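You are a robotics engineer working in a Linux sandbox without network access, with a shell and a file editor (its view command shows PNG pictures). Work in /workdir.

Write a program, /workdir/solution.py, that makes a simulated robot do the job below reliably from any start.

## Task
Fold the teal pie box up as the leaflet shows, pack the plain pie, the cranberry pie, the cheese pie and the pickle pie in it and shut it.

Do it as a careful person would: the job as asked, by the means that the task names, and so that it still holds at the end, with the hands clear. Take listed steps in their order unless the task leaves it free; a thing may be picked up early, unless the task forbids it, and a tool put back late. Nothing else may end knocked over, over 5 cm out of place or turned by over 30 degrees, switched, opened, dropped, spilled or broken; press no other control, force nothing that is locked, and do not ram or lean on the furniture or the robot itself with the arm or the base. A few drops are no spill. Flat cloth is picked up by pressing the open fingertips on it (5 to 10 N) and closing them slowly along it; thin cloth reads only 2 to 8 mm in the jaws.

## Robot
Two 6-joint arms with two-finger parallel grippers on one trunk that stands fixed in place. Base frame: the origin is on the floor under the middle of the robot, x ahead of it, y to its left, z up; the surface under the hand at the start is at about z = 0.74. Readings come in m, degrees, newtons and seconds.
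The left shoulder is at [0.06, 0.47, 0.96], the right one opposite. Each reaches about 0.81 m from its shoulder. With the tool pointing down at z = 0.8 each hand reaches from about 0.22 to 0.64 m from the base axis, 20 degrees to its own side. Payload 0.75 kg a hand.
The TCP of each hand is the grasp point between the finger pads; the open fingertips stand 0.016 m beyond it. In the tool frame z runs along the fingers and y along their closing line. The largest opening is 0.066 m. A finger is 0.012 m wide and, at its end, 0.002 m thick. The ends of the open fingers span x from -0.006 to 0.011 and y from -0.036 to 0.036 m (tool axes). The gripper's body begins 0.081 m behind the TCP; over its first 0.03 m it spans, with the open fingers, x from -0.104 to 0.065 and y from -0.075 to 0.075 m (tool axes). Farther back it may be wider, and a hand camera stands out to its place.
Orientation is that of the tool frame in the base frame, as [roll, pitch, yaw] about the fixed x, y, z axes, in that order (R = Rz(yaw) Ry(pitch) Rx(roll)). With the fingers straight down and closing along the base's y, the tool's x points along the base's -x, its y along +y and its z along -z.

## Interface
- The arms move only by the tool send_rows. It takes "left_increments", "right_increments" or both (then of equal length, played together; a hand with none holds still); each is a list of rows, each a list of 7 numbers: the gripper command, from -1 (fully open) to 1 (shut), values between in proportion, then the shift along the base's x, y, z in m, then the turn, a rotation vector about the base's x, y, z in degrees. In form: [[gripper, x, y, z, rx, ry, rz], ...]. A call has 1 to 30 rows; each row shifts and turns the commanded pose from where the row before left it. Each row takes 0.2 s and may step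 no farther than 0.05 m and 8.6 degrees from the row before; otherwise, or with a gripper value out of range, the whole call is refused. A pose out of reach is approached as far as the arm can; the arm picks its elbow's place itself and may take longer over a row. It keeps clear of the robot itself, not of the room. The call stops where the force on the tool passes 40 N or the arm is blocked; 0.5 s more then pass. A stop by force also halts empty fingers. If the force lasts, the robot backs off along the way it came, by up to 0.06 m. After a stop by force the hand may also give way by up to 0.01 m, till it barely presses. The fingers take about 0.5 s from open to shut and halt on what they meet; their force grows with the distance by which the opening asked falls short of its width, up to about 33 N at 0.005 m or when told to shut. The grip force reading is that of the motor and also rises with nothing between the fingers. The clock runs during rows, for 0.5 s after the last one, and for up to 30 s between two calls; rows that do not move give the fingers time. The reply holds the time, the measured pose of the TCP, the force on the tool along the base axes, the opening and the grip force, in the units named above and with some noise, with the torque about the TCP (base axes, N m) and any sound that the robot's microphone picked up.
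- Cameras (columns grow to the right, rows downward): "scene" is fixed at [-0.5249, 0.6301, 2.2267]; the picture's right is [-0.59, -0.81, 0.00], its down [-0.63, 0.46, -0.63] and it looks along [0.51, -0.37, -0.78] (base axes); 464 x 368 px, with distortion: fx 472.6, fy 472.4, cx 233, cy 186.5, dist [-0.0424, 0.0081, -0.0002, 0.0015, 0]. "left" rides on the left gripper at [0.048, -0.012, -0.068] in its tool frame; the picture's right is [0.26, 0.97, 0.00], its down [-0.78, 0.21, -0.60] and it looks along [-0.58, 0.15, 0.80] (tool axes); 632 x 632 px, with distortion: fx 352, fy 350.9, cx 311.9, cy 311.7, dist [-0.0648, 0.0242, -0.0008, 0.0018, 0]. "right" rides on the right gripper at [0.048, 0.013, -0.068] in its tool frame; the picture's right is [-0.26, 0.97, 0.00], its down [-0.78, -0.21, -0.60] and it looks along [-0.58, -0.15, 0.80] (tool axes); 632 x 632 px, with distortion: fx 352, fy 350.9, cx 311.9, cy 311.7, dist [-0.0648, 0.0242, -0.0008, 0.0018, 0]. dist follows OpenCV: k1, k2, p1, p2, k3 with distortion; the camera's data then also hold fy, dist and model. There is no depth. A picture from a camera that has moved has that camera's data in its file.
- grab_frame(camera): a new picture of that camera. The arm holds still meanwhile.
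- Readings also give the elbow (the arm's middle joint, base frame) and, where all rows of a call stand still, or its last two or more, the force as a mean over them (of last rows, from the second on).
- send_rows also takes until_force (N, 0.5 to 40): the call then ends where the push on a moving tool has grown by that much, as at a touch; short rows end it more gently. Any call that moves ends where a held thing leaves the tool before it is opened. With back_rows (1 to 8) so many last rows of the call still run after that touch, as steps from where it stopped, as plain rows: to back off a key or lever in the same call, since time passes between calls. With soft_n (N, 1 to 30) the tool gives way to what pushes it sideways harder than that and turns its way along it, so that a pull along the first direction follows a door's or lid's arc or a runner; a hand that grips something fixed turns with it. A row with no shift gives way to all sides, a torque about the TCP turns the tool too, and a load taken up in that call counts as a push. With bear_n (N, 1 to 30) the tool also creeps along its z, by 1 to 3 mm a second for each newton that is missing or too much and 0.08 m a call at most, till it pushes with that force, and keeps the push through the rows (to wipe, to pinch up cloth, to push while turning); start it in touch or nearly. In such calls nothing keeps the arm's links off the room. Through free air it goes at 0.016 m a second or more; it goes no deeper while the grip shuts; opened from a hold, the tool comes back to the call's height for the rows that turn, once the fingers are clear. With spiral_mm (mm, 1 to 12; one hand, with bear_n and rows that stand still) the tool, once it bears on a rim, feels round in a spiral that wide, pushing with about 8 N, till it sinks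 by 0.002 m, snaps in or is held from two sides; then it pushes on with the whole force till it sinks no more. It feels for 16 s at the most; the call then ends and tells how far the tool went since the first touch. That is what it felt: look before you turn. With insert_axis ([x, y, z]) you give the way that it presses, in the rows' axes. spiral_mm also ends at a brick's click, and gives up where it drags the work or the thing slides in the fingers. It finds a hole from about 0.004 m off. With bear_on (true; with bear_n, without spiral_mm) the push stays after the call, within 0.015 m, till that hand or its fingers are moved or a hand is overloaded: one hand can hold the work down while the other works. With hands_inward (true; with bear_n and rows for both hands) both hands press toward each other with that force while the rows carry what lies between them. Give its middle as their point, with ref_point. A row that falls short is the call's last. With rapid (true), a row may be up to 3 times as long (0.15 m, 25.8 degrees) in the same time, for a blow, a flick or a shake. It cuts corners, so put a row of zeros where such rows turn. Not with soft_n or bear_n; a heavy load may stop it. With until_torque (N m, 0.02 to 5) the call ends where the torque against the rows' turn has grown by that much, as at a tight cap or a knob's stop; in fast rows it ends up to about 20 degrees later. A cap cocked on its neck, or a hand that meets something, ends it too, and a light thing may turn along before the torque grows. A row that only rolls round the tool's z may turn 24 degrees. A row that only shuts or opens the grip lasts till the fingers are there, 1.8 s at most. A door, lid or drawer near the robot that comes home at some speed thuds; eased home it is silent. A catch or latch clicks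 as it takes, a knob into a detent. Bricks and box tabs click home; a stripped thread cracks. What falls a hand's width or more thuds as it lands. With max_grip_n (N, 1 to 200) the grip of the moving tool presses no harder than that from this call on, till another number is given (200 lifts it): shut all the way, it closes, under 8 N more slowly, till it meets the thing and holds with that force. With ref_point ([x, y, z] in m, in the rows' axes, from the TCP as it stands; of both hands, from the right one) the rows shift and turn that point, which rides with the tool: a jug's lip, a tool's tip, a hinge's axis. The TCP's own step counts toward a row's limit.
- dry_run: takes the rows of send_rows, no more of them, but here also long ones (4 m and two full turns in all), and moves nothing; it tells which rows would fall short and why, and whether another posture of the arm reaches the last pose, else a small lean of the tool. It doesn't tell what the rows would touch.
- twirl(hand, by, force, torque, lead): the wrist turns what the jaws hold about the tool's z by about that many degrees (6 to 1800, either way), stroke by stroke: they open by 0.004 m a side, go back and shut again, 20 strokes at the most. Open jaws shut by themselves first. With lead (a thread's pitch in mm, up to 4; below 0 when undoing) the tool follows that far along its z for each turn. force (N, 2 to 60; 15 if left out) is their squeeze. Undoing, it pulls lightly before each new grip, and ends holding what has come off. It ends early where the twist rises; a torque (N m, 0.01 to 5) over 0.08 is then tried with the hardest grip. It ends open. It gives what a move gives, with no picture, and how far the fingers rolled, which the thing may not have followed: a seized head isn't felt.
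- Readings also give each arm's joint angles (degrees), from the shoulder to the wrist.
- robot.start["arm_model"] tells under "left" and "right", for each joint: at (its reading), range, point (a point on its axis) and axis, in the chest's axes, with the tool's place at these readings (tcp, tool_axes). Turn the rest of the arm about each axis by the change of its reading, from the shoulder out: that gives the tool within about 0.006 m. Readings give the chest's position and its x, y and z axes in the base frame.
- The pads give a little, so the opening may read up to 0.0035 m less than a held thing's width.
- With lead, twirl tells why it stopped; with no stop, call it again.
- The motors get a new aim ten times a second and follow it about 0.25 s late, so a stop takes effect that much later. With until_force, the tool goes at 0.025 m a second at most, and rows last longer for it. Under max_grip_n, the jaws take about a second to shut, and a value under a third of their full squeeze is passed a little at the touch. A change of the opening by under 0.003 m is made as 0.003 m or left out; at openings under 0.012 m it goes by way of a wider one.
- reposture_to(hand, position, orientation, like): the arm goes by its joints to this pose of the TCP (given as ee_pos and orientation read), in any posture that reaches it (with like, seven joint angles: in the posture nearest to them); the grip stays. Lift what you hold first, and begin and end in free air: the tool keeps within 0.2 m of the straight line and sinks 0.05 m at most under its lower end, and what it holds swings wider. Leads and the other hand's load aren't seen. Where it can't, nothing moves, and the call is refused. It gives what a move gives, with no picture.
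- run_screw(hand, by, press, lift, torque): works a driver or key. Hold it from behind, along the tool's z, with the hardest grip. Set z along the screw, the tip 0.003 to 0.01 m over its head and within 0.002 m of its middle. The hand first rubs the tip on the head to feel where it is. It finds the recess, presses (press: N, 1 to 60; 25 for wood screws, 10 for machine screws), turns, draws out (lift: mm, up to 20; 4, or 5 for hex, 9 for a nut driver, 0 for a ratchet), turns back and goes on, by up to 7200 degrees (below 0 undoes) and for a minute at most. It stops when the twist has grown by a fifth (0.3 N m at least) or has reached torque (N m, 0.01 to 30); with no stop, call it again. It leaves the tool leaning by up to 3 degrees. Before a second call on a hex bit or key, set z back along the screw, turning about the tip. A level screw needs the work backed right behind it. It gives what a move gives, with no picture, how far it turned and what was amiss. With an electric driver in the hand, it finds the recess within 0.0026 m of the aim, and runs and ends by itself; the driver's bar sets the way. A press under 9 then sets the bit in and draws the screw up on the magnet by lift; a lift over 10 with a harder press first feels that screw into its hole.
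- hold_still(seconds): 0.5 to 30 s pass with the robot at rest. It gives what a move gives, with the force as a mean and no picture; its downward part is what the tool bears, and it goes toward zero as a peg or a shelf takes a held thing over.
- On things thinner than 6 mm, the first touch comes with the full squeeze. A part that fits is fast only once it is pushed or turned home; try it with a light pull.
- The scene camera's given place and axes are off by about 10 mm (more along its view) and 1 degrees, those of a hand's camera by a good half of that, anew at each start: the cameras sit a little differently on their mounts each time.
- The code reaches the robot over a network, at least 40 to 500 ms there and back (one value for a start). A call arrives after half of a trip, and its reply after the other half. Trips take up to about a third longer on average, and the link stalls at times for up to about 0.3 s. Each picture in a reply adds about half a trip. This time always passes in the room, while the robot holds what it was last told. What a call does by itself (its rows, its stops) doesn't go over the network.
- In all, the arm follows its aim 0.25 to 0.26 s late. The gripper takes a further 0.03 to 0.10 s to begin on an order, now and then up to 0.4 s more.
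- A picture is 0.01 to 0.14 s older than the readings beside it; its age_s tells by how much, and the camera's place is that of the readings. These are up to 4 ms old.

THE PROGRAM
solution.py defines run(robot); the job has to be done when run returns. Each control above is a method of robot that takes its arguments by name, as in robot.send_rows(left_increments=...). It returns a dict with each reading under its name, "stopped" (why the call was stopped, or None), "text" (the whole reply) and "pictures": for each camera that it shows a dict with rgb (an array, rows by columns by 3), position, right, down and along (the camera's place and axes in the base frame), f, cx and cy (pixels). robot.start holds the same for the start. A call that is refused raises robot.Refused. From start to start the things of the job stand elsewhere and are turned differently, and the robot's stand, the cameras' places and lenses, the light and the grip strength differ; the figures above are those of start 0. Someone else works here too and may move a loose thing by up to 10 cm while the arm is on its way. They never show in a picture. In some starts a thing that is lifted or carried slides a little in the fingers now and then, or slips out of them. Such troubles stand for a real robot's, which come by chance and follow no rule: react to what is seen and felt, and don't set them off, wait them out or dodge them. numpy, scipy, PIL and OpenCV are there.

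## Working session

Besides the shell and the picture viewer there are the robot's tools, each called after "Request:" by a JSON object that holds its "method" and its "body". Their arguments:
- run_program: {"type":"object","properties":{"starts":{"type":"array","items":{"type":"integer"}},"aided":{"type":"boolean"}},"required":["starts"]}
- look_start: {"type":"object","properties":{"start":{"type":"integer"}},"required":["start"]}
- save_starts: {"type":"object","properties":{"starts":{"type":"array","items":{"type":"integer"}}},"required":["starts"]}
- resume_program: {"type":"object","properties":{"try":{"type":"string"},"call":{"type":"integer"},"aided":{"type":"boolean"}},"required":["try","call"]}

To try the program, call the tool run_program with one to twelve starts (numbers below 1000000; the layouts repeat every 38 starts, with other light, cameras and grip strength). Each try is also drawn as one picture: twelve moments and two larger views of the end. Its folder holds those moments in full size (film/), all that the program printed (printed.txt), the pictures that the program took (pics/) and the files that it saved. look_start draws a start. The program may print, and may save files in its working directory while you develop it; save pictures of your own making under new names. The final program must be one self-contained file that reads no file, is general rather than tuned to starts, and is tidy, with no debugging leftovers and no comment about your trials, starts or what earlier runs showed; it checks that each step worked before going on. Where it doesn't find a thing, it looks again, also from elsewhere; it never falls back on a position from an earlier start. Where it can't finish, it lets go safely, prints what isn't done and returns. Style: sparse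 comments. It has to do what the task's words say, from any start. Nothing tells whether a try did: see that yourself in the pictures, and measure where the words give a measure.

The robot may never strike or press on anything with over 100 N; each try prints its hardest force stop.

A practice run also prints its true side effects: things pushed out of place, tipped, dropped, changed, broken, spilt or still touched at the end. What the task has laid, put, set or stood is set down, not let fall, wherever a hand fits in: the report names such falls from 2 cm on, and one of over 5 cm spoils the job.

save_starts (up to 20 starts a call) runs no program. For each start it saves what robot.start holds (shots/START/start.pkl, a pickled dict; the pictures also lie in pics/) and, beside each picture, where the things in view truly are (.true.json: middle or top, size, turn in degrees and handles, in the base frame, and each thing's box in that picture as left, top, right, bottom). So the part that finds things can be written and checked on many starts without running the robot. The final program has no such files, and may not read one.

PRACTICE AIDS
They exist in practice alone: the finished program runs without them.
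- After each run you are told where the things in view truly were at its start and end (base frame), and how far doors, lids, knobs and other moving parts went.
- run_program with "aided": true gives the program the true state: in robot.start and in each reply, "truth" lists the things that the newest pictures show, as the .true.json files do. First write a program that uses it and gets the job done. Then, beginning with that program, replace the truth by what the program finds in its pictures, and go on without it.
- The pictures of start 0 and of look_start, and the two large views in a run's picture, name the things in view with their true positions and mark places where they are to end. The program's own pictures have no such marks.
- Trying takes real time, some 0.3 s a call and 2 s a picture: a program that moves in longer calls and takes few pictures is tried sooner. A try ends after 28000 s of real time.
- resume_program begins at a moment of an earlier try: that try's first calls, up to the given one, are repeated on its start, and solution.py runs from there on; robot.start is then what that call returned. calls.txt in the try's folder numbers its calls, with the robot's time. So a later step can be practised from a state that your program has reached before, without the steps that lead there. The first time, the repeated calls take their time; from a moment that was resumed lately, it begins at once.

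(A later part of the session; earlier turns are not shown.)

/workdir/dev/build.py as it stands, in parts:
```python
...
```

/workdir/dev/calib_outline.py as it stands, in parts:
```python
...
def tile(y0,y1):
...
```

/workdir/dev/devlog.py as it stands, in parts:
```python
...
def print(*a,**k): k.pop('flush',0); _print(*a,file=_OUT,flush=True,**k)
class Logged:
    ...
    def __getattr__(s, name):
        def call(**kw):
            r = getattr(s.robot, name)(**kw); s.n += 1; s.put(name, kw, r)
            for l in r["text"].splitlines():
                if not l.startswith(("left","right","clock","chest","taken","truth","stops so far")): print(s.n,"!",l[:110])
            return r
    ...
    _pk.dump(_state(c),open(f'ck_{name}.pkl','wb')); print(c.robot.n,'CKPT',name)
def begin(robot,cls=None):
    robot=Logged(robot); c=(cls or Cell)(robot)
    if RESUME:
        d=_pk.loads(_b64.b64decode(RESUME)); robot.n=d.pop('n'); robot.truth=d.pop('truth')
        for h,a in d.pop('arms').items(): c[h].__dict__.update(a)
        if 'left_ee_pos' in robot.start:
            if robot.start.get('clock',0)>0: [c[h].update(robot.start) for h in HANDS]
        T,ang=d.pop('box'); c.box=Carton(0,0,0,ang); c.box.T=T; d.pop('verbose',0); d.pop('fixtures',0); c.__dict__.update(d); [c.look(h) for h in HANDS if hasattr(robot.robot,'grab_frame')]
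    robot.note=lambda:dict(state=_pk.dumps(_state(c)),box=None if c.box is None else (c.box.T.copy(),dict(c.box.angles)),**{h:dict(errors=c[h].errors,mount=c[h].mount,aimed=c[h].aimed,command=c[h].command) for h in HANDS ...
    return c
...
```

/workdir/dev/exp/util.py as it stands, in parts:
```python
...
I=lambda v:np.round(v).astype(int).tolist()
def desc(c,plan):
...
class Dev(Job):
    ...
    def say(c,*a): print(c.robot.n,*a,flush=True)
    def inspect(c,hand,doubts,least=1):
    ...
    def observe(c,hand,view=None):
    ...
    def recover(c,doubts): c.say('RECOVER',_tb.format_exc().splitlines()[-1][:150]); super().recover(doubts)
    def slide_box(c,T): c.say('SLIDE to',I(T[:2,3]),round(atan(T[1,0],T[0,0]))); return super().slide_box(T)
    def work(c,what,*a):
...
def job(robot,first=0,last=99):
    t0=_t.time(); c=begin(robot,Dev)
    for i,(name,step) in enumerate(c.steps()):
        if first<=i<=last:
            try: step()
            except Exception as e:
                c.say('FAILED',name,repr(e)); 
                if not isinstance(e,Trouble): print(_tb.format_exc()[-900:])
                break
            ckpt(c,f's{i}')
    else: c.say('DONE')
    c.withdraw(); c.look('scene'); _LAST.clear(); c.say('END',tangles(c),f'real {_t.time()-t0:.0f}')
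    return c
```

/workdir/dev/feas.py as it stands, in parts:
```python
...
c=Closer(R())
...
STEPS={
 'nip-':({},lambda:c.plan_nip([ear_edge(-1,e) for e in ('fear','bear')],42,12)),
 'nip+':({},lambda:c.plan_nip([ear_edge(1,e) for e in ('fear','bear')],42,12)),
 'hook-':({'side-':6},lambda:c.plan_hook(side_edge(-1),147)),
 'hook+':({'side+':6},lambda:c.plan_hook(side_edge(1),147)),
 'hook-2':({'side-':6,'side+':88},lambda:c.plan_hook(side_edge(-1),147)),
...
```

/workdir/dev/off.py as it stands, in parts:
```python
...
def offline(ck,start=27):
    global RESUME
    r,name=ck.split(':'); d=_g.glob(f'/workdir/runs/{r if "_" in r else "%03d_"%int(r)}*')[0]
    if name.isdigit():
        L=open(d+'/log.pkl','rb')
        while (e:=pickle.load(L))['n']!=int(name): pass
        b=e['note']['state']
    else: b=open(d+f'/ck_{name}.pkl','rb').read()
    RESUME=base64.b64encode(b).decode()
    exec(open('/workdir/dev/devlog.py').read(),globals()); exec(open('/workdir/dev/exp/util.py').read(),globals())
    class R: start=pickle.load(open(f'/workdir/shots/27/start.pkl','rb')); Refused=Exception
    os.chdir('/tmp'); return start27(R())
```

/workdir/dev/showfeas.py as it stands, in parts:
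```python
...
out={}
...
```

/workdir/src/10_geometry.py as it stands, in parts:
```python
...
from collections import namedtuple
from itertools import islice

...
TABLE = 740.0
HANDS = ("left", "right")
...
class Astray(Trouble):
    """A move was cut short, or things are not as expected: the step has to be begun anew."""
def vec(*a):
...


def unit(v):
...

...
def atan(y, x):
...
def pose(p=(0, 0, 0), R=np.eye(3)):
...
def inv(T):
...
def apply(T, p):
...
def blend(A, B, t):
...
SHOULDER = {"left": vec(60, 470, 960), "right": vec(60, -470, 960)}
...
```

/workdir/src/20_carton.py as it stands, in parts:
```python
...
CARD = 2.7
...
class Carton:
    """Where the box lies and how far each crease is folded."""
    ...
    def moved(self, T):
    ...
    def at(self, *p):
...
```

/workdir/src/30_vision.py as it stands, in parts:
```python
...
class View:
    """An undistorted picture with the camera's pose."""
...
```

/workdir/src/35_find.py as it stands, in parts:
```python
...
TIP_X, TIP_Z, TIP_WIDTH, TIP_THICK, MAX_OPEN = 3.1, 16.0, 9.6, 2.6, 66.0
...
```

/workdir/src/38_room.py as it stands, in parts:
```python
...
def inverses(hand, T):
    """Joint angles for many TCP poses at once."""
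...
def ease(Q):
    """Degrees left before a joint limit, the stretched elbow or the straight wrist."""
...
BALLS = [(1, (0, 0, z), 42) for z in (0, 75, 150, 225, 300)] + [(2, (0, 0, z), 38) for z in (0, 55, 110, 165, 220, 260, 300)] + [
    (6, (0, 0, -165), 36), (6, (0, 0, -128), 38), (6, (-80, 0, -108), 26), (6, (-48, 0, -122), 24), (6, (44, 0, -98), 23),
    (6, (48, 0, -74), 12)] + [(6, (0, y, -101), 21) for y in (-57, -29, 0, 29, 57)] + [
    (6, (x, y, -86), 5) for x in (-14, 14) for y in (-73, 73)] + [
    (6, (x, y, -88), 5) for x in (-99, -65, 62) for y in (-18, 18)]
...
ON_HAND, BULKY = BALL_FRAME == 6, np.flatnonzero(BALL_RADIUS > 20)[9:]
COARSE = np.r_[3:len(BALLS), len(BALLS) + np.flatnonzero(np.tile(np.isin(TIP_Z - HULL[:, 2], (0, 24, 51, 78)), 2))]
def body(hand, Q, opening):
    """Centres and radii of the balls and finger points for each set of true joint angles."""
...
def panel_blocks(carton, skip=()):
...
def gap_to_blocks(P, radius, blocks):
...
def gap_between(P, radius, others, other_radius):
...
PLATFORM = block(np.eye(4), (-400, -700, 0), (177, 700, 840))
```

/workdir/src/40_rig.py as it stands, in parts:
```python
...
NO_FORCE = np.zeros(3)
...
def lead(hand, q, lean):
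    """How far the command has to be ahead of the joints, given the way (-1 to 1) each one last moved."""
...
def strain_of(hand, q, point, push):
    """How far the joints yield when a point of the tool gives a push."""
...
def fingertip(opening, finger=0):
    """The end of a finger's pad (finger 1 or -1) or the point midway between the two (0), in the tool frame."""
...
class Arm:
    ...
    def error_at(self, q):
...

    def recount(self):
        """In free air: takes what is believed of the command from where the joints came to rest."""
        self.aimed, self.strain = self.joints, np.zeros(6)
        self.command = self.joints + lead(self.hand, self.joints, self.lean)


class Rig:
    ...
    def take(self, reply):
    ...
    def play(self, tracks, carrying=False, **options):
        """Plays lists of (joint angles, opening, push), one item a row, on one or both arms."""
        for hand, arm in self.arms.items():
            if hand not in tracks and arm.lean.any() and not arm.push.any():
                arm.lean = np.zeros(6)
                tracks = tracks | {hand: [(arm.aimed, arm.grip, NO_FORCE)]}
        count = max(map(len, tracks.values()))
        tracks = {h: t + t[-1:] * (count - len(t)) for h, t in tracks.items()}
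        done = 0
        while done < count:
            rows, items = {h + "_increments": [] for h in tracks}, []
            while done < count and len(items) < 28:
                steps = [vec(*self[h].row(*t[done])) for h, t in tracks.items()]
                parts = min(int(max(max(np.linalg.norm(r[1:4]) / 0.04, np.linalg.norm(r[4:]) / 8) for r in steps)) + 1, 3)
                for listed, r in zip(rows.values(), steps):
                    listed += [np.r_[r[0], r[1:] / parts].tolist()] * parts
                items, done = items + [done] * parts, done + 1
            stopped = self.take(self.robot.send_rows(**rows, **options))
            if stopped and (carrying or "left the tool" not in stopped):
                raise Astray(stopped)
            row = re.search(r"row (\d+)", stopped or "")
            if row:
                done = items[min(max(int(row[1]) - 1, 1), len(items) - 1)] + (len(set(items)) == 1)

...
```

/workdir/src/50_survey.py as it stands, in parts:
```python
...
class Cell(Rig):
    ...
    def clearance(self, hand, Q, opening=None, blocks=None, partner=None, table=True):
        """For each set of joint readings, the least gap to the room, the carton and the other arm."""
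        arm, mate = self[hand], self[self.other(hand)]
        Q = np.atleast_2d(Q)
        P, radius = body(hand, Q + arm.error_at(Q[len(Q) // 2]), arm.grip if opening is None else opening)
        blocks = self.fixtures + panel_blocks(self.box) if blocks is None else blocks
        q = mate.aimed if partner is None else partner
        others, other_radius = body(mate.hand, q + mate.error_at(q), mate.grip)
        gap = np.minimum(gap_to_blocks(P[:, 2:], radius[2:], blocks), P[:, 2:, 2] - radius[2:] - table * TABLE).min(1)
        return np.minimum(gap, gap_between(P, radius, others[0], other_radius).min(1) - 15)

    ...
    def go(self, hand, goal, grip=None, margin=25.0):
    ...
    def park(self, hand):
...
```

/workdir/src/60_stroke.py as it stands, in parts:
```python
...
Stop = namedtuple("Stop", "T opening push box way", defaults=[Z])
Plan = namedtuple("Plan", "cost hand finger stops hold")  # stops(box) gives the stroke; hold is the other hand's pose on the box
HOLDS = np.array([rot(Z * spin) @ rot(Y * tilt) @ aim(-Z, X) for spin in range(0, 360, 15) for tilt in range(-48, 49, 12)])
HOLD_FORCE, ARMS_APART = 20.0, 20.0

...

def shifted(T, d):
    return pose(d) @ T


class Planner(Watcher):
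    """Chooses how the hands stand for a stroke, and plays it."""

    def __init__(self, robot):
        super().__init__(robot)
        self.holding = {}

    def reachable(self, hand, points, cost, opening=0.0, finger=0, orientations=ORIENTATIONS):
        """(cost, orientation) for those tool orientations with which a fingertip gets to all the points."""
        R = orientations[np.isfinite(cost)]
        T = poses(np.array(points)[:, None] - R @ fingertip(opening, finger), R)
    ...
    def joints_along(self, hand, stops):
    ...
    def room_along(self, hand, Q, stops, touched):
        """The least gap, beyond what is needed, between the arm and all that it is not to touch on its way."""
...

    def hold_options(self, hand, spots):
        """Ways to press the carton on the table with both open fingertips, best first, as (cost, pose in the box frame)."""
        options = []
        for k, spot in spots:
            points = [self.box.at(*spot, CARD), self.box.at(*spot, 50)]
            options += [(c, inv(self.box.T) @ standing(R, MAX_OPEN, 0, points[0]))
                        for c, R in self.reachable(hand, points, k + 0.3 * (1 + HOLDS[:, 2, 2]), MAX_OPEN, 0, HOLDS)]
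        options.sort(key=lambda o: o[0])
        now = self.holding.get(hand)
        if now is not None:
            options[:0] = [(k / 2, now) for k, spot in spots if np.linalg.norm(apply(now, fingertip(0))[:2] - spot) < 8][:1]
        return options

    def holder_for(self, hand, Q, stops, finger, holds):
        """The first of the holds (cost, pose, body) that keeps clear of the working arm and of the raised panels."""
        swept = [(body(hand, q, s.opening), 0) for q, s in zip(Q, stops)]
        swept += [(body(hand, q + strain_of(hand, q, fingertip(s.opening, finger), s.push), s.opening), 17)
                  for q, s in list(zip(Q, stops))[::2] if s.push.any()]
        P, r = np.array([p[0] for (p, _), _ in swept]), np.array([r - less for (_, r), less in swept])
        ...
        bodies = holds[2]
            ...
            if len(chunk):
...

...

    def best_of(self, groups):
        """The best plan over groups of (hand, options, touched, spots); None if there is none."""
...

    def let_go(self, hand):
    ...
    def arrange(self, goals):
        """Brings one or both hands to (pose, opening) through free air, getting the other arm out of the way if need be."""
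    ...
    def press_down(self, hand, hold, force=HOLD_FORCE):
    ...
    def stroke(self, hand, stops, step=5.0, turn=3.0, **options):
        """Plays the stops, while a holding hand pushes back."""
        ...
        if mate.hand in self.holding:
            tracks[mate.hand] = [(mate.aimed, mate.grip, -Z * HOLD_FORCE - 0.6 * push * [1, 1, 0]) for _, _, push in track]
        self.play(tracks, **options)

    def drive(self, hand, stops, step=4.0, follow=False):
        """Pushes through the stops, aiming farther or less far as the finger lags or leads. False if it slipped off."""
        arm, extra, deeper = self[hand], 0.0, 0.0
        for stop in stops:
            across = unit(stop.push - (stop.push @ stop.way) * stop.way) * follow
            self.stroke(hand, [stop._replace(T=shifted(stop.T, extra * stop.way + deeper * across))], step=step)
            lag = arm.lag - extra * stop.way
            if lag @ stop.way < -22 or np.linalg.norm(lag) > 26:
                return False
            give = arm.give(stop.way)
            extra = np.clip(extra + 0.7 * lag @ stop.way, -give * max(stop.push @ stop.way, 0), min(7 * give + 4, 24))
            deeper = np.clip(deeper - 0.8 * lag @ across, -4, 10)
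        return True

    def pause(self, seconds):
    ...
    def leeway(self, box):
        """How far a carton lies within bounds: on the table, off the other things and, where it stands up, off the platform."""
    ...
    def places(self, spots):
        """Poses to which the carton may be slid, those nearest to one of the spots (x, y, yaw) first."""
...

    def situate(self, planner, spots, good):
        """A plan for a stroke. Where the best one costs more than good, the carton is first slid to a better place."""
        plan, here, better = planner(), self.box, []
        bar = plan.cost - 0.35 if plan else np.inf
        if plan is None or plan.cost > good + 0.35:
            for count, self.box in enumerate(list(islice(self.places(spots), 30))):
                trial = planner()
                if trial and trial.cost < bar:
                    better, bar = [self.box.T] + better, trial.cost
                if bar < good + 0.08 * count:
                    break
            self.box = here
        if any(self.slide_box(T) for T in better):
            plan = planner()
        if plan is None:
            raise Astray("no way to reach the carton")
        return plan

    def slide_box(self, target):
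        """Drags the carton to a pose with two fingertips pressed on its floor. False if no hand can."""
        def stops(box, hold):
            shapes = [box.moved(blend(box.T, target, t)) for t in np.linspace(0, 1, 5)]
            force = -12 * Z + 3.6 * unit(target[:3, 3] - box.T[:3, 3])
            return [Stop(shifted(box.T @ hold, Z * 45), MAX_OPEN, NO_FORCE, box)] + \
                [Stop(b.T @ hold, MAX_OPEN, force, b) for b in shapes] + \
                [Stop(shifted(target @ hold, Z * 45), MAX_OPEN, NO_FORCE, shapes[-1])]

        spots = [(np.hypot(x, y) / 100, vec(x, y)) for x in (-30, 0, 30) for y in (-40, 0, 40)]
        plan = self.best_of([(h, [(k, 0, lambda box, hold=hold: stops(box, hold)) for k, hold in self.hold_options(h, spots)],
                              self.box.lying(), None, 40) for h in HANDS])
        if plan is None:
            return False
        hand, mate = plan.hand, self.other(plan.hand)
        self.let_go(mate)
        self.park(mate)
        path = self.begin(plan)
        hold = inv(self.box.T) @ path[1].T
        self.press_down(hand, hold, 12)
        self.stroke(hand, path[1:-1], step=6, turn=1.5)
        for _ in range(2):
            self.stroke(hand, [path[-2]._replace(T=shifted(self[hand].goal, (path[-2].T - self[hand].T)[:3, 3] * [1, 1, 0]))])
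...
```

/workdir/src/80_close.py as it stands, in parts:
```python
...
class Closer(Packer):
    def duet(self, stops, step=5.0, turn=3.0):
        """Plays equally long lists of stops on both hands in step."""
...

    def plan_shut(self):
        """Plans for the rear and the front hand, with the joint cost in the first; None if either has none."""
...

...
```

View /workdir/view/m.png

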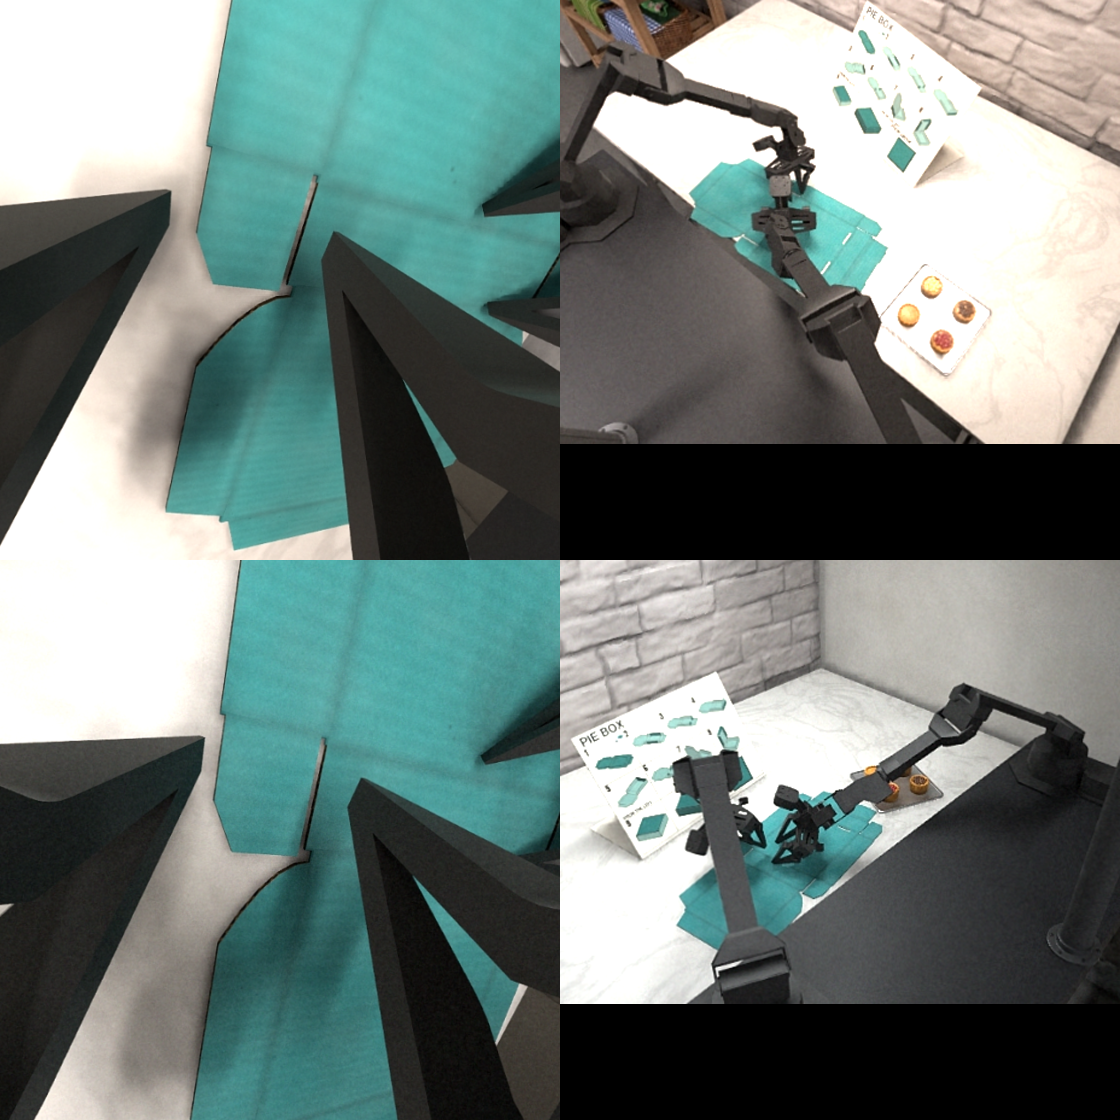

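```bash
cd /workdir
python3 - <<'EOF'
import re
def sub(f,a,b,n=1):
    s=open(f).read(); assert a in s,(f,a); open(f,'w').write(s.replace(a,b,n))
sub('src/38_room.py',"(6, (48, 0, -74), 12)]","(6, (48, 0, -74), 12), (6, (-100, 0, -120), 17)]")
open('src/38_room.py','a').write('''

def gap_to_self(hand, Q, opening):
    """For each set of joint commands, the gap to the platform and the arm's own base, into which the robot will not go."""
    P, radius = body(hand, Q, opening)
    base = np.linalg.norm(P[:, 12:] - SHOULDER[hand], axis=-1) - radius[12:] - 105
    return np.minimum(gap_to_blocks(P[:, 2:], radius[2:], [PLATFORM]).min(1), base.min(1))
''')
sub('src/40_rig.py','''            rows, items = {h + "_increments": [] for h in tracks}, []
            while done < count and len(items) < 28:
''','''            rows, items, commands = {h + "_increments": [] for h in tracks}, [], {}
            while done < count and len(items) < 28:
                commands[done] = [arm.command for arm in self.arms.values()]
''')
sub('src/40_rig.py','''            stopped = self.take(self.robot.send_rows(**rows, **options))
''','''            reply = self.robot.send_rows(**rows, **options)
            stopped, short = self.take(reply), re.search(r"out of reach.*?row (\\d+).*", reply["text"])
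            if short and not stopped:
                for arm, command in zip(self.arms.values(), commands[items[int(short[1]) - 1]]):
                    arm.aimed, arm.push, arm.strain, arm.command = arm.joints, NO_FORCE, np.zeros(6), command
                raise Astray(short[0])
''')
sub('src/40_rig.py','''    def recount(self):''','''    def commands(self, Q, pushes, finger=0):
        """What the joints will be told for true joint angles at which the tool gives pushes."""
        point, bias = fingertip(40, finger), lead(self.hand, Q[len(Q) // 2], 0) - self.error_at(Q[len(Q) // 2])
        return np.array([q + bias + (strain_of(self.hand, q, point, push) if push.any() else 0) for q, push in zip(Q, pushes)])

    def recount(self):''')
sub('src/50_survey.py','''        P, radius = body(hand, Q + arm.error_at(Q[len(Q) // 2]), arm.grip if opening is None else opening)
''','''        opening = arm.grip if opening is None else opening
        P, radius = body(hand, Q + arm.error_at(Q[len(Q) // 2]), opening)
''')
sub('src/50_survey.py','''        return np.minimum(gap, gap_between(P, radius, others[0], other_radius).min(1) - 15)''',
'''        return np.min([gap, gap_between(P, radius, others[0], other_radius).min(1) - 15, gap_to_self(hand, Q, opening)], 0)''')

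s=open('src/60_stroke.py').read()
s=s.replace("for tilt in range(-48, 49, 12)","for tilt in range(-36, 37, 9)").replace("HOLD_FORCE, ARMS_APART = 20.0, 20.0","HOLD_FORCE, ARMS_APART = 22.0, 20.0")
a=s.index("    def holder_for("); b=s.index("    def best_of(")
s=s[:a]+'''    def course(self, hand, stops, touched, finger=0):
        """The true joint angles and the commands along a stroke, with a cost for how tight it is; None if it does not fit."""
        Q = self.joints_along(hand, stops)
        room = -1 if Q is None else self.room_along(hand, Q, stops, touched)
        if room < 0:
            return None
        told = self[hand].commands(Q, [s.push for s in stops], finger)
        if gap_to_self(hand, told, max(s.opening for s in stops)).min() < 7 or ease(told).min() < 0:
            return None
        return Course(hand, stops, Q, told, 2 / (room + 2) + 4 / max(ease(Q).min(), 2))

    def fitting(self, hand, options, touched, tries):
        """Of the strokes (cost, finger, stops), best first, those that fit and differ from each other, each with its course."""
        tried = []
        for cost, finger, make in sorted(options, key=lambda o: o[0])[:8 * tries]:
            stops = make(self.box)
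            T = stops[len(stops) // 2].T
            if len(tried) < tries and all(np.abs((T - other)[:3] / [0.2, 0.2, 0.2, 20]).max() >= 1 for other in tried):
                course = self.course(hand, stops, touched, finger)
                if course:
                    tried.append(T)
                    yield Plan(cost + course.cost, hand, finger, make, None), course

    def holder_for(self, course, holds):
        """The first of the holds (costs, poses, joints, bodies) that keeps clear of the working arm and of the raised panels."""
        mate, stops = self[self.other(course.hand)], course.stops
        P, radius = body(course.hand, course.joints, MAX_OPEN)
        few = np.linspace(0, len(P) - 1, 4).astype(int)
        raised = list({T.round(1).tobytes(): (T, half) for s in stops for T, half in panel_blocks(s.box, s.box.lying())}.values())
        costs, poses_, joints, bodies = holds
        index = np.flatnonzero(gap_between(bodies[:, BULKY], radius[BULKY], P[few][:, BULKY].reshape(-1, 3),
                                           np.tile(radius[BULKY], 4)).min(1) > ARMS_APART)
        for chunk in np.array_split(index, len(index) // 25 + 1):
            chunk = chunk[gap_between(bodies[chunk][:, COARSE], radius[COARSE], P[:, COARSE].reshape(-1, 3),
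                                      np.tile(radius[COARSE], len(P))).min(1, initial=np.inf) > ARMS_APART]
            for i in chunk[gap_to_blocks(bodies[chunk], radius, raised).min(1, initial=np.inf) > 8][:4]:
                told = mate.commands(joints[[i] * len(stops[::2])], [counter(s.push) for s in stops[::2]])
                if gap_to_self(mate.hand, told, MAX_OPEN).min() > 7 and ease(told).min() > 0 and \\
                        arms_gap(course.hand, course.told[::2], mate.hand, told) > 2:
                    return costs[i], poses_[i]
        return np.inf, None

    def holds(self, hand, spots):
        """The ways to hold the carton that keep clear of the room, as arrays of costs, poses, joints and bodies."""
        found, n = self.hold_options(hand, spots), len(BALLS)
        costs, poses_ = np.array([k for k, _ in found]), [T for _, T in found]
        joints = inverses(hand, self.box.T @ np.array(poses_).reshape(-1, 4, 4)) if found else np.zeros((0, 6))
        bodies, radius = body(hand, joints, MAX_OPEN)
        fits = np.flatnonzero((gap_to_blocks(bodies[:, 2:], radius[2:], self.fixtures).min(1) > 8) &
                              ((bodies[:, :n, 2] - radius[:n]).min(1) > TABLE + 8))
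        return costs[fits], [poses_[i] for i in fits], joints[fits], bodies[fits]

    def choose(self, hand, options, touched, spots=None, tries=14, beat=np.inf):
        """The best of the strokes (cost, finger, stops) that fits, with a place for the other hand to hold the carton."""
        holds, best = None, None
        for plan, course in self.fitting(hand, [o for o in options if o[0] < beat], touched, tries):
            if plan.cost - course.cost >= beat:
                break
            if spots and plan.cost < beat:
                holds = holds or self.holds(self.other(hand), spots)
                extra, hold = self.holder_for(course, holds)
                plan = plan._replace(cost=plan.cost + extra, hold=hold)
            if plan.cost < beat:
                best, beat = plan, plan.cost
        return best

    def pair(self, first, second, cost=lambda a, b: 0):
        """The best two strokes, one from each list of (plan, course), that the hands can play in step; None if there are none."""
        for (a, one), (b, other) in sorted(product(first, second), key=lambda p: p[0][0].cost + p[1][0].cost + cost(p[0][1], p[1][1]))[:60]:
            if arms_gap(a.hand, one.joints, b.hand, other.joints) > ARMS_APART and arms_gap(a.hand, one.told, b.hand, other.told) > 2:
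                return a, b
        return None

'''+s[b:]
s=s.replace('''HOLDS = np''','''Course = namedtuple("Course", "hand stops joints told cost")
HOLDS = np''',1)
s=s.replace('''def shifted(T, d):
    return pose(d) @ T
''','''def shifted(T, d):
    return pose(d) @ T


def counter(push):
    """What the holding hand gives while the other one pushes."""
    return -Z * HOLD_FORCE - 0.5 * push * [1, 1, 0]


def arms_gap(hand, Q, mate, others):
    """The least gap between two arms that go through lists of joint angles in step."""
    (P, radius), (O, _) = body(hand, Q, MAX_OPEN), body(mate, others, MAX_OPEN)
    return (np.linalg.norm(P[:, COARSE, None] - O[:, None, COARSE], axis=-1) - radius[COARSE, None] - radius[COARSE]).min()
''')
s=s.replace("(mate.aimed, mate.grip, -Z * HOLD_FORCE - 0.6 * push * [1, 1, 0])","(mate.aimed, mate.grip, counter(push))")
s=s.replace('''        self.play(tracks, **options)

    def drive''','''        self.play(tracks, **options)
        if mate.hand in self.holding and np.linalg.norm(mate.lag) > 14:
            raise Astray("the holding hand slipped")

    def duet(self, stops, step=5.0, turn=3.0):
        """Plays equally long lists of stops on both hands in step."""
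        tracks = {hand: [] for hand in stops}
        for both in zip(*stops.values()):
            parts = [self.track(hand, [(stop.T, stop.push)], stop.opening, step, turn, track[-1] if track else None)
                     for (hand, track), stop in zip(tracks.items(), both)]
            count = max(map(len, parts))
            for track, part in zip(tracks.values(), parts):
                track += [part[(k * len(part)) // count] for k in range(count)]
        self.play(tracks)

    def drive''')
a=s.index("    def situate("); b=s.index("    def begin(")
s=s[:a]+'''    def situate(self, planner, spots, good):
        """A plan for a stroke. Where the best one costs more than good, the carton is first slid to a better place."""
        plan = planner()
        for slack in (0.35, 0.8, np.inf):
            if plan and plan.cost < good + slack:
                return plan
            here, better, bar = self.box, [], plan.cost - 0.35 if plan else np.inf
            for count, self.box in enumerate(list(islice(self.places(spots), 30))):
                trial = planner()
                if trial and trial.cost < bar:
                    better, bar = [self.box.T] + better, trial.cost
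                if bar < good + 0.08 * count:
                    break
            self.box = here
            if not any(self.slide_box(T, hands) for hands in (2, 1) for T in better):
                break
            plan = planner()
        if plan is None:
            raise Astray("no way to reach the carton")
        return plan

    def drags(self, hand, target):
        """Strokes with which a hand, pressing on a panel that lies flat, takes the carton to a pose."""
        def stops(box, hold):
            shapes = [box.moved(blend(box.T, target, t)) for t in np.linspace(0, 1, 5)]
            force = DRAG_FORCE * (0.3 * unit(((target - box.T) @ hold)[:3, 3]) - Z)
            return [Stop(shifted(box.T @ hold, Z * 45), MAX_OPEN, NO_FORCE, box)] + \\
                [Stop(b.T @ hold, MAX_OPEN, force, b) for b in shapes] + \\
                [Stop(shifted(target @ hold, Z * 45), MAX_OPEN, NO_FORCE, shapes[-1])]

        lying, found = self.box.lying(), []
        ys = [0, -45, 45] + [-112] * ("front" in lying) + [112, 180] * ("lid" in lying)
        for y in ys:
            spots = [(abs(x) / 150, vec(x, y)) for x in (-30, 0, 30)]
            options = [(k, 0, lambda box, hold=hold: stops(box, hold)) for k, hold in self.hold_options(hand, spots, target)]
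            found += islice(self.fitting(hand, options, lying, 8), 3)
        return found

    def slide_box(self, target, hands):
        """Drags the carton to a pose; one hand alone does not turn it. False if the hands cannot."""
        if hands == 1:
            target = pose(target[:3, 3], self.box.T[:3, :3])
            if np.linalg.norm((target - self.box.T)[:3, 3]) < 15 or self.leeway(self.box.moved(target)) < min(self.leeway(self.box), 0):
                return False
        ways = [self.drags(hand, target) for hand in HANDS]
        if hands == 1:
            plans = sorted((plan for way in ways for plan, _ in way), key=lambda plan: plan.cost)[:1]
        else:
            plans = self.pair(*ways, lambda a, b: 150 / np.linalg.norm((a.stops[1].T - b.stops[1].T)[:2, 3]))
        if not plans:
            return False
        for hand in HANDS:
            self.let_go(hand)
        if hands == 1:
            self.park(self.other(plans[0].hand))
        self.arrange({plan.hand: (plan.stops(self.box)[0].T, MAX_OPEN) for plan in plans})
        self.observe(plans[0].hand)
        paths = {plan.hand: plan.stops(self.box) for plan in plans}
        for hand, path in paths.items():
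            self.press_down(hand, inv(self.box.T) @ path[1].T, DRAG_FORCE)
        self.duet({hand: path[1:-1] for hand, path in paths.items()}, step=6, turn=1.5)
        for _ in range(2):
            self.duet({hand: [path[-2]._replace(T=shifted(self[hand].goal, 0.7 * (path[-2].T - self[hand].T)[:3, 3] * [1, 1, 0]))]
                       for hand, path in paths.items()})
        self.duet({hand: [Stop(shifted(self[hand].T, Z * z), MAX_OPEN, NO_FORCE, None) for z in (0, 12, 45)] for hand in paths}, step=8)
        self.holding, self.box = {}, self.box.moved(target)
        self.inspect(plans[0].hand, {})
        return True

'''+s[b:]
s=s.replace("HOLD_FORCE, ARMS_APART = 22.0, 20.0","HOLD_FORCE, DRAG_FORCE, ARMS_APART = 22.0, 12.0, 20.0")
s=s.replace('''    def hold_options(self, hand, spots):''','''    def hold_options(self, hand, spots, target=None):''')
s=s.replace('''            points = [self.box.at(*spot, CARD), self.box.at(*spot, 50)]
''','''            points = [self.box.at(*spot, CARD), self.box.at(*spot, 50)] + ([] if target is None else [apply(target, vec(*spot, CARD))])
''')
open('src/60_stroke.py','w').write(s)
s=open('src/80_close.py').read()
a=s.index("    def duet("); b=s.index("    def plan_shut(")
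open('src/80_close.py','w').write(s[:a]+s[b:])
sub('src/10_geometry.py','from itertools import islice','from itertools import islice, product')
sub('dev/exp/util.py',"def slide_box(c,T): c.say('SLIDE to',I(T[:2,3]),round(atan(T[1,0],T[0,0]))); return super().slide_box(T)","def slide_box(c,T,n): c.say('SLIDE',n,'to',I(T[:2,3]),round(atan(T[1,0],T[0,0]))); return super().slide_box(T,n)")
sub('dev/exp/util.py',"print(_tb.format_exc()[-900:])","print(*_tb.format_exc().splitlines()[-7:-1],sep='\\n')")
sub('dev/devlog.py','''if not l.startswith(("left","right","clock","chest","taken","truth","stops so far")): print(s.n,"!",l[:110])''','''if "out of reach" in l or not l.startswith(("left","right","clock","chest","taken","truth","stops so far")) and "stops so far" not in l: print(s.n,"!",l[:150])''')
EOF
cat dev/feas.py; cat dev/showfeas.py; cat dev/off.py
```

```text
exec(open('/workdir/dev/lib.py').read())
import time,itertools
class R: start=pickle.load(open(f'/workdir/shots/27/start.pkl','rb')); Refused=Exception
c=Closer(R())
for h in HANDS: c[h].aimed=PARK.copy()
S={'side+':88,'side-':88}; FE=S|{'fear+':76,'fear-':76}; FR=FE|{'front':89,'ridge':80,'inner':98,'fear+':88,'fear-':88}; BE=FR|{'bear+':77,'bear-':77}; UP=BE|{'back':44,'lid':17}
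STEPS={
 'nip-':({},lambda:c.plan_nip([ear_edge(-1,e) for e in ('fear','bear')],42,12)),
 'nip+':({},lambda:c.plan_nip([ear_edge(1,e) for e in ('fear','bear')],42,12)),
 'hook-':({'side-':6},lambda:c.plan_hook(side_edge(-1),147)),
 'hook+':({'side+':6},lambda:c.plan_hook(side_edge(1),147)),
 'hook-2':({'side-':6,'side+':88},lambda:c.plan_hook(side_edge(-1),147)),
 'hook+2':({'side+':6,'side-':88},lambda:c.plan_hook(side_edge(1),147)),
 'fear-':(S,lambda:c.plan_ear('fear-',134)),
 'fear+':(S|{'fear-':76},lambda:c.plan_ear('fear+',134)),
 'fnip':(FE,lambda:c.plan_nip([front_edge(26)],20,7)),
 'fhook':(FE|{'front':4,'ridge':8,'inner':2},lambda:c.plan_hook(front_edge(7),90)),
 'roll':(FE|{'front':48,'ridge':17,'inner':2},lambda:c.plan_roll()),
 'bear-':(FR,lambda:c.plan_ear('bear-',134)),
 'bear+':(FR|{'bear-':76},lambda:c.plan_ear('bear+',134)),
 'lnip':(BE,lambda:c.plan_nip([lid_edge('lid',{'back':11,'flap':5})],30,8)),
 'raise':(BE|{'lid':10},lambda:c.plan_raise(7)),
 'bw-':(UP,lambda:c.plan_bend('wing-',124)),
 'bw+':(UP,lambda:c.plan_bend('wing+',124)),
 'cw-':(UP|{'wing-':70,'wing+':70},lambda:c.plan_clamp('wing-',162)),
 'cw+':(UP|{'wing-':70,'wing+':70},lambda:c.plan_clamp('wing+',162)),
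 'flap':(UP|{'wing-':95,'wing+':95},lambda:c.plan_bend('flap',106)),
}
if __name__=='__main__':
  part=int(sys.argv[1]); out={}
  for name in list(STEPS)[part::2]:
    ang,f=STEPS[name]; t=time.time()
    for x,y,yaw in itertools.product(*eval(sys.argv[2])):
        c.box=Carton(x,y,yaw,ang); p=f(); out[name,x,y,yaw]=None if p is None else (p.cost,p.hand)
    print(name,round((time.time()-t)/60,2),flush=True); pickle.dump(out,open(f'/tmp/feas{part}.pkl','wb'))
import pickle,glob,sys
out={}
for f in glob.glob('/tmp/feas?.pkl'): out|=pickle.load(open(f,'rb'))
names=list(dict.fromkeys(k[0] for k in out))
for n in names:
    if len(sys.argv)>1 and n not in sys.argv[1:]: continue
    xs,ys,ws=(sorted({k[i] for k in out if k[0]==n}) for i in (1,2,3))
    print(n,' rows x',xs,'cols y',ys,'x yaw',ws)
    for x in xs:
        print('  ',' | '.join(' '.join('  - ' if (p:=out[n,x,y,w]) is None else f'{min(p[0],9.9):3.1f}{p[1][0]}' for w in ws) for y in ys))
"""offline planning test: loads a checkpoint without a robot"""
exec(open('/workdir/dev/lib.py').read())
import base64,time
def offline(ck,start=27):
    global RESUME
    r,name=ck.split(':'); d=_g.glob(f'/workdir/runs/{r if "_" in r else "%03d_"%int(r)}*')[0]
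    if name.isdigit():
        L=open(d+'/log.pkl','rb')
        while (e:=pickle.load(L))['n']!=int(name): pass
        b=e['note']['state']
    else: b=open(d+f'/ck_{name}.pkl','rb').read()
    RESUME=base64.b64encode(b).decode()
    exec(open('/workdir/dev/devlog.py').read(),globals()); exec(open('/workdir/dev/exp/util.py').read(),globals())
    class R: start=pickle.load(open(f'/workdir/shots/27/start.pkl','rb')); Refused=Exception
    os.chdir('/tmp'); return start27(R())
```

```bash
cd /workdir; cat > dev/off.py <<'EOF'
"""offline planning test: loads a checkpoint without a robot"""
exec(open('/workdir/dev/lib.py').read())
import base64,time
_p=print
def offline(ck):
    global RESUME,print
    r,name=ck.split(':'); d=_g.glob(f'/workdir/runs/{r if "_" in r else "%03d_"%int(r)}*')[0]
    if name.isdigit():
        L=open(d+'/log.pkl','rb')
        while (e:=pickle.load(L))['n']!=int(name): pass
        b=e['note']['state']
    else: b=open(d+f'/ck_{name}.pkl','rb').read()
    RESUME=base64.b64encode(b).decode(); os.chdir('/tmp')
    exec(open('/workdir/dev/devlog.py').read(),globals()); exec(open('/workdir/dev/exp/util.py').read(),globals()); print=_p
    class R: start=dict(pickle.load(open(f'/workdir/shots/27/start.pkl','rb')),clock=0); Refused=Exception
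    c=begin(R(),Dev); c.last_views={h:View(R.start['pictures'][h]) for h in HANDS}; return c
EOF
cat > /tmp/f.py <<'EOF'
exec(open('/workdir/dev/feas.py').read().split("if __name__")[0])
part=int(sys.argv[1]); out={}
for name in sys.argv[3:][part::2]:
    ang,f=STEPS[name]; t=time.time(); n=0
    for x,y,yaw in itertools.product(*eval(sys.argv[2])):
        c.box=Carton(x,y,yaw,ang); p=f(); out[name,x,y,yaw]=None if p is None else (p.cost,p.hand); n+=1
    print(name,round((time.time()-t)/n,2),flush=True); pickle.dump(out,open(f'/tmp/feas{part}.pkl','wb'))
EOF
cp /tmp/f.py dev/f.py; export OMP_NUM_THREADS=1 OPENBLAS_NUM_THREADS=1; G='((330,370,410,450),(0,60,120),(-25,-12,0,12,25))'; for p in 0 1; do python3 dev/f.py $p "$G" nip- nip+ hook+ hook-2 & done; wait; python3 dev/showfeas.py
```

```text
nip- 1.24
nip+ 1.34
hook+ 3.54
hook-2 6.42
nip-  rows x [330, 370, 410, 450] cols y [0, 60, 120] x yaw [-25, -12, 0, 12, 25]
   2.1l   -    -    -  2.1r | 2.6l   -    -  5.3r 2.0r |   -    -    -  3.8r 1.4r
   1.9l 2.3l   -  2.3r 1.9r | 2.8l 3.4l   -  2.0r 1.2r | 5.9l 4.2l   -  1.9r 1.1r
   1.7l 1.8l 1.5r 1.8r 1.7r | 2.1l 1.7l 1.3l 1.4r 1.3r | 1.9l 2.0l 1.2r 1.1r 1.1r
   1.2l 1.3l 1.6r 1.3r 1.2r | 1.1l 1.1l 1.3l 1.7r 1.4r | 1.2l 1.1l 1.3r 1.3r 1.2r
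hook+  rows x [330, 370, 410, 450] cols y [0, 60, 120] x yaw [-25, -12, 0, 12, 25]
   1.4r 1.8r 2.3l 1.8l 1.4l | 1.7r 2.1r 2.0l 1.5l 1.3l | 1.9r 2.2l 1.8l 1.6l 1.4l
   1.6r 2.0r 2.7l 2.0l 1.6l | 1.9r 2.4r 2.1l 1.6l 1.3l | 2.0r 2.7l 2.1l 1.8l 1.5l
   1.7r 2.5r 4.1l 2.4l 1.7l | 1.9r 3.0r 2.9l 2.0l 1.5l | 2.6r 4.5l 2.7l 2.1l 1.7l
   2.0r 3.1r   -  3.1l 2.0l | 2.6r   -    -  2.9l 1.9l | 4.0r   -  4.9l 2.9l 2.0l
nip+  rows x [330, 370, 410, 450] cols y [0, 60, 120] x yaw [-25, -12, 0, 12, 25]
   1.1r 1.2r 1.8l 1.2l 1.1l | 1.2r 1.3r 1.5l 1.3l 1.2l | 1.2r 1.7r 2.5l 1.7l 1.4l
   1.1r 1.3r 1.7l 1.3l 1.1l | 1.2r 1.6r 2.1l 1.6l 1.2l | 1.4r 2.1r 3.1l 2.1l 1.9l
   1.2r 1.6r 2.5l 1.6l 1.2l | 1.5r 1.7r 3.0r 2.1l 1.4l | 1.6r 2.3r 3.9l 3.3l 2.3l
   1.4r 2.0r 3.6l 2.0l 1.4l | 1.6r 2.3r 4.2r 2.9l 1.9l | 1.8r 3.3r   -  5.1l 3.3l
hook-2  rows x [330, 370, 410, 450] cols y [0, 60, 120] x yaw [-25, -12, 0, 12, 25]
   4.9l   -    -    -  4.9r |   -    -    -    -  3.5r |   -    -    -    -  3.4r
   3.2l 5.4l   -  5.4r 3.2r | 3.2l   -    -  4.2r 3.0r | 3.2l   -    -  4.2r 2.7r
   2.2r 2.6r 3.1r 2.6l 2.2l | 2.7r 3.1r 3.0r 2.5r 2.2r | 2.7l 3.5l 3.0r 2.6r 1.9r
   2.2l 1.8r 2.4l 1.8l 2.2r | 2.3r 2.3r 2.1r 2.3l 1.7r | 2.4r 2.4r 2.3r 2.3r 2.3r
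```

```bash
cd /workdir; python3 - <<'EOF'
s=open('src/60_stroke.py').read()
s=s.replace('''            stops = make(self.box)
            T = stops[len(stops) // 2].T
            if len(tried) < tries and all(''','''            if len(tried) >= tries:
                return
            stops = make(self.box)
            T = stops[len(stops) // 2].T
            if all(''')
open('src/60_stroke.py','w').write(s)
EOF
cat > /tmp/a.py <<'EOF'
exec(open('/workdir/dev/off.py').read())
for s in (12,20):
    c=offline(f'057_start{s}:s0'); t=time.time(); print(c.box.T[:2,3],c.box.yaw)
    T=Carton(355,60,24).T; ways=[c.drags(h,T) for h in HANDS]; print([len(w) for w in ways],time.time()-t)
    p=c.pair(*ways,lambda a, b: 150 / np.linalg.norm((a.stops[1].T - b.stops[1].T)[:2, 3])); print(time.time()-t)
    for a in p or (): desc(c,a)
EOF
python3 /tmp/a.py; python3 dev/build.py full
```

```text
[436.4  61.3] 8.475435792144792
[18, 12] 0.830721378326416
0.8340532779693604
PLAN 0.37 l+0 at [1, 178, 19] z [-6, 15, -99] y [93, 37, 0] ease 30 
PLAN 0.54 r+0 at [-3, -112, 18] z [31, 4, -95] y [11, -99, 0] ease 20 
[411.2  59.8] -7.471190496493895
[18, 12] 0.8688714504241943
0.8724353313446045
PLAN 0.39 l+0 at [1, 178, 19] z [-6, 14, -99] y [92, 38, 0] ease 30 
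PLAN 0.51 r+0 at [2, -111, 20] z [29, 12, -95] y [-38, 92, 0] ease 19 
```

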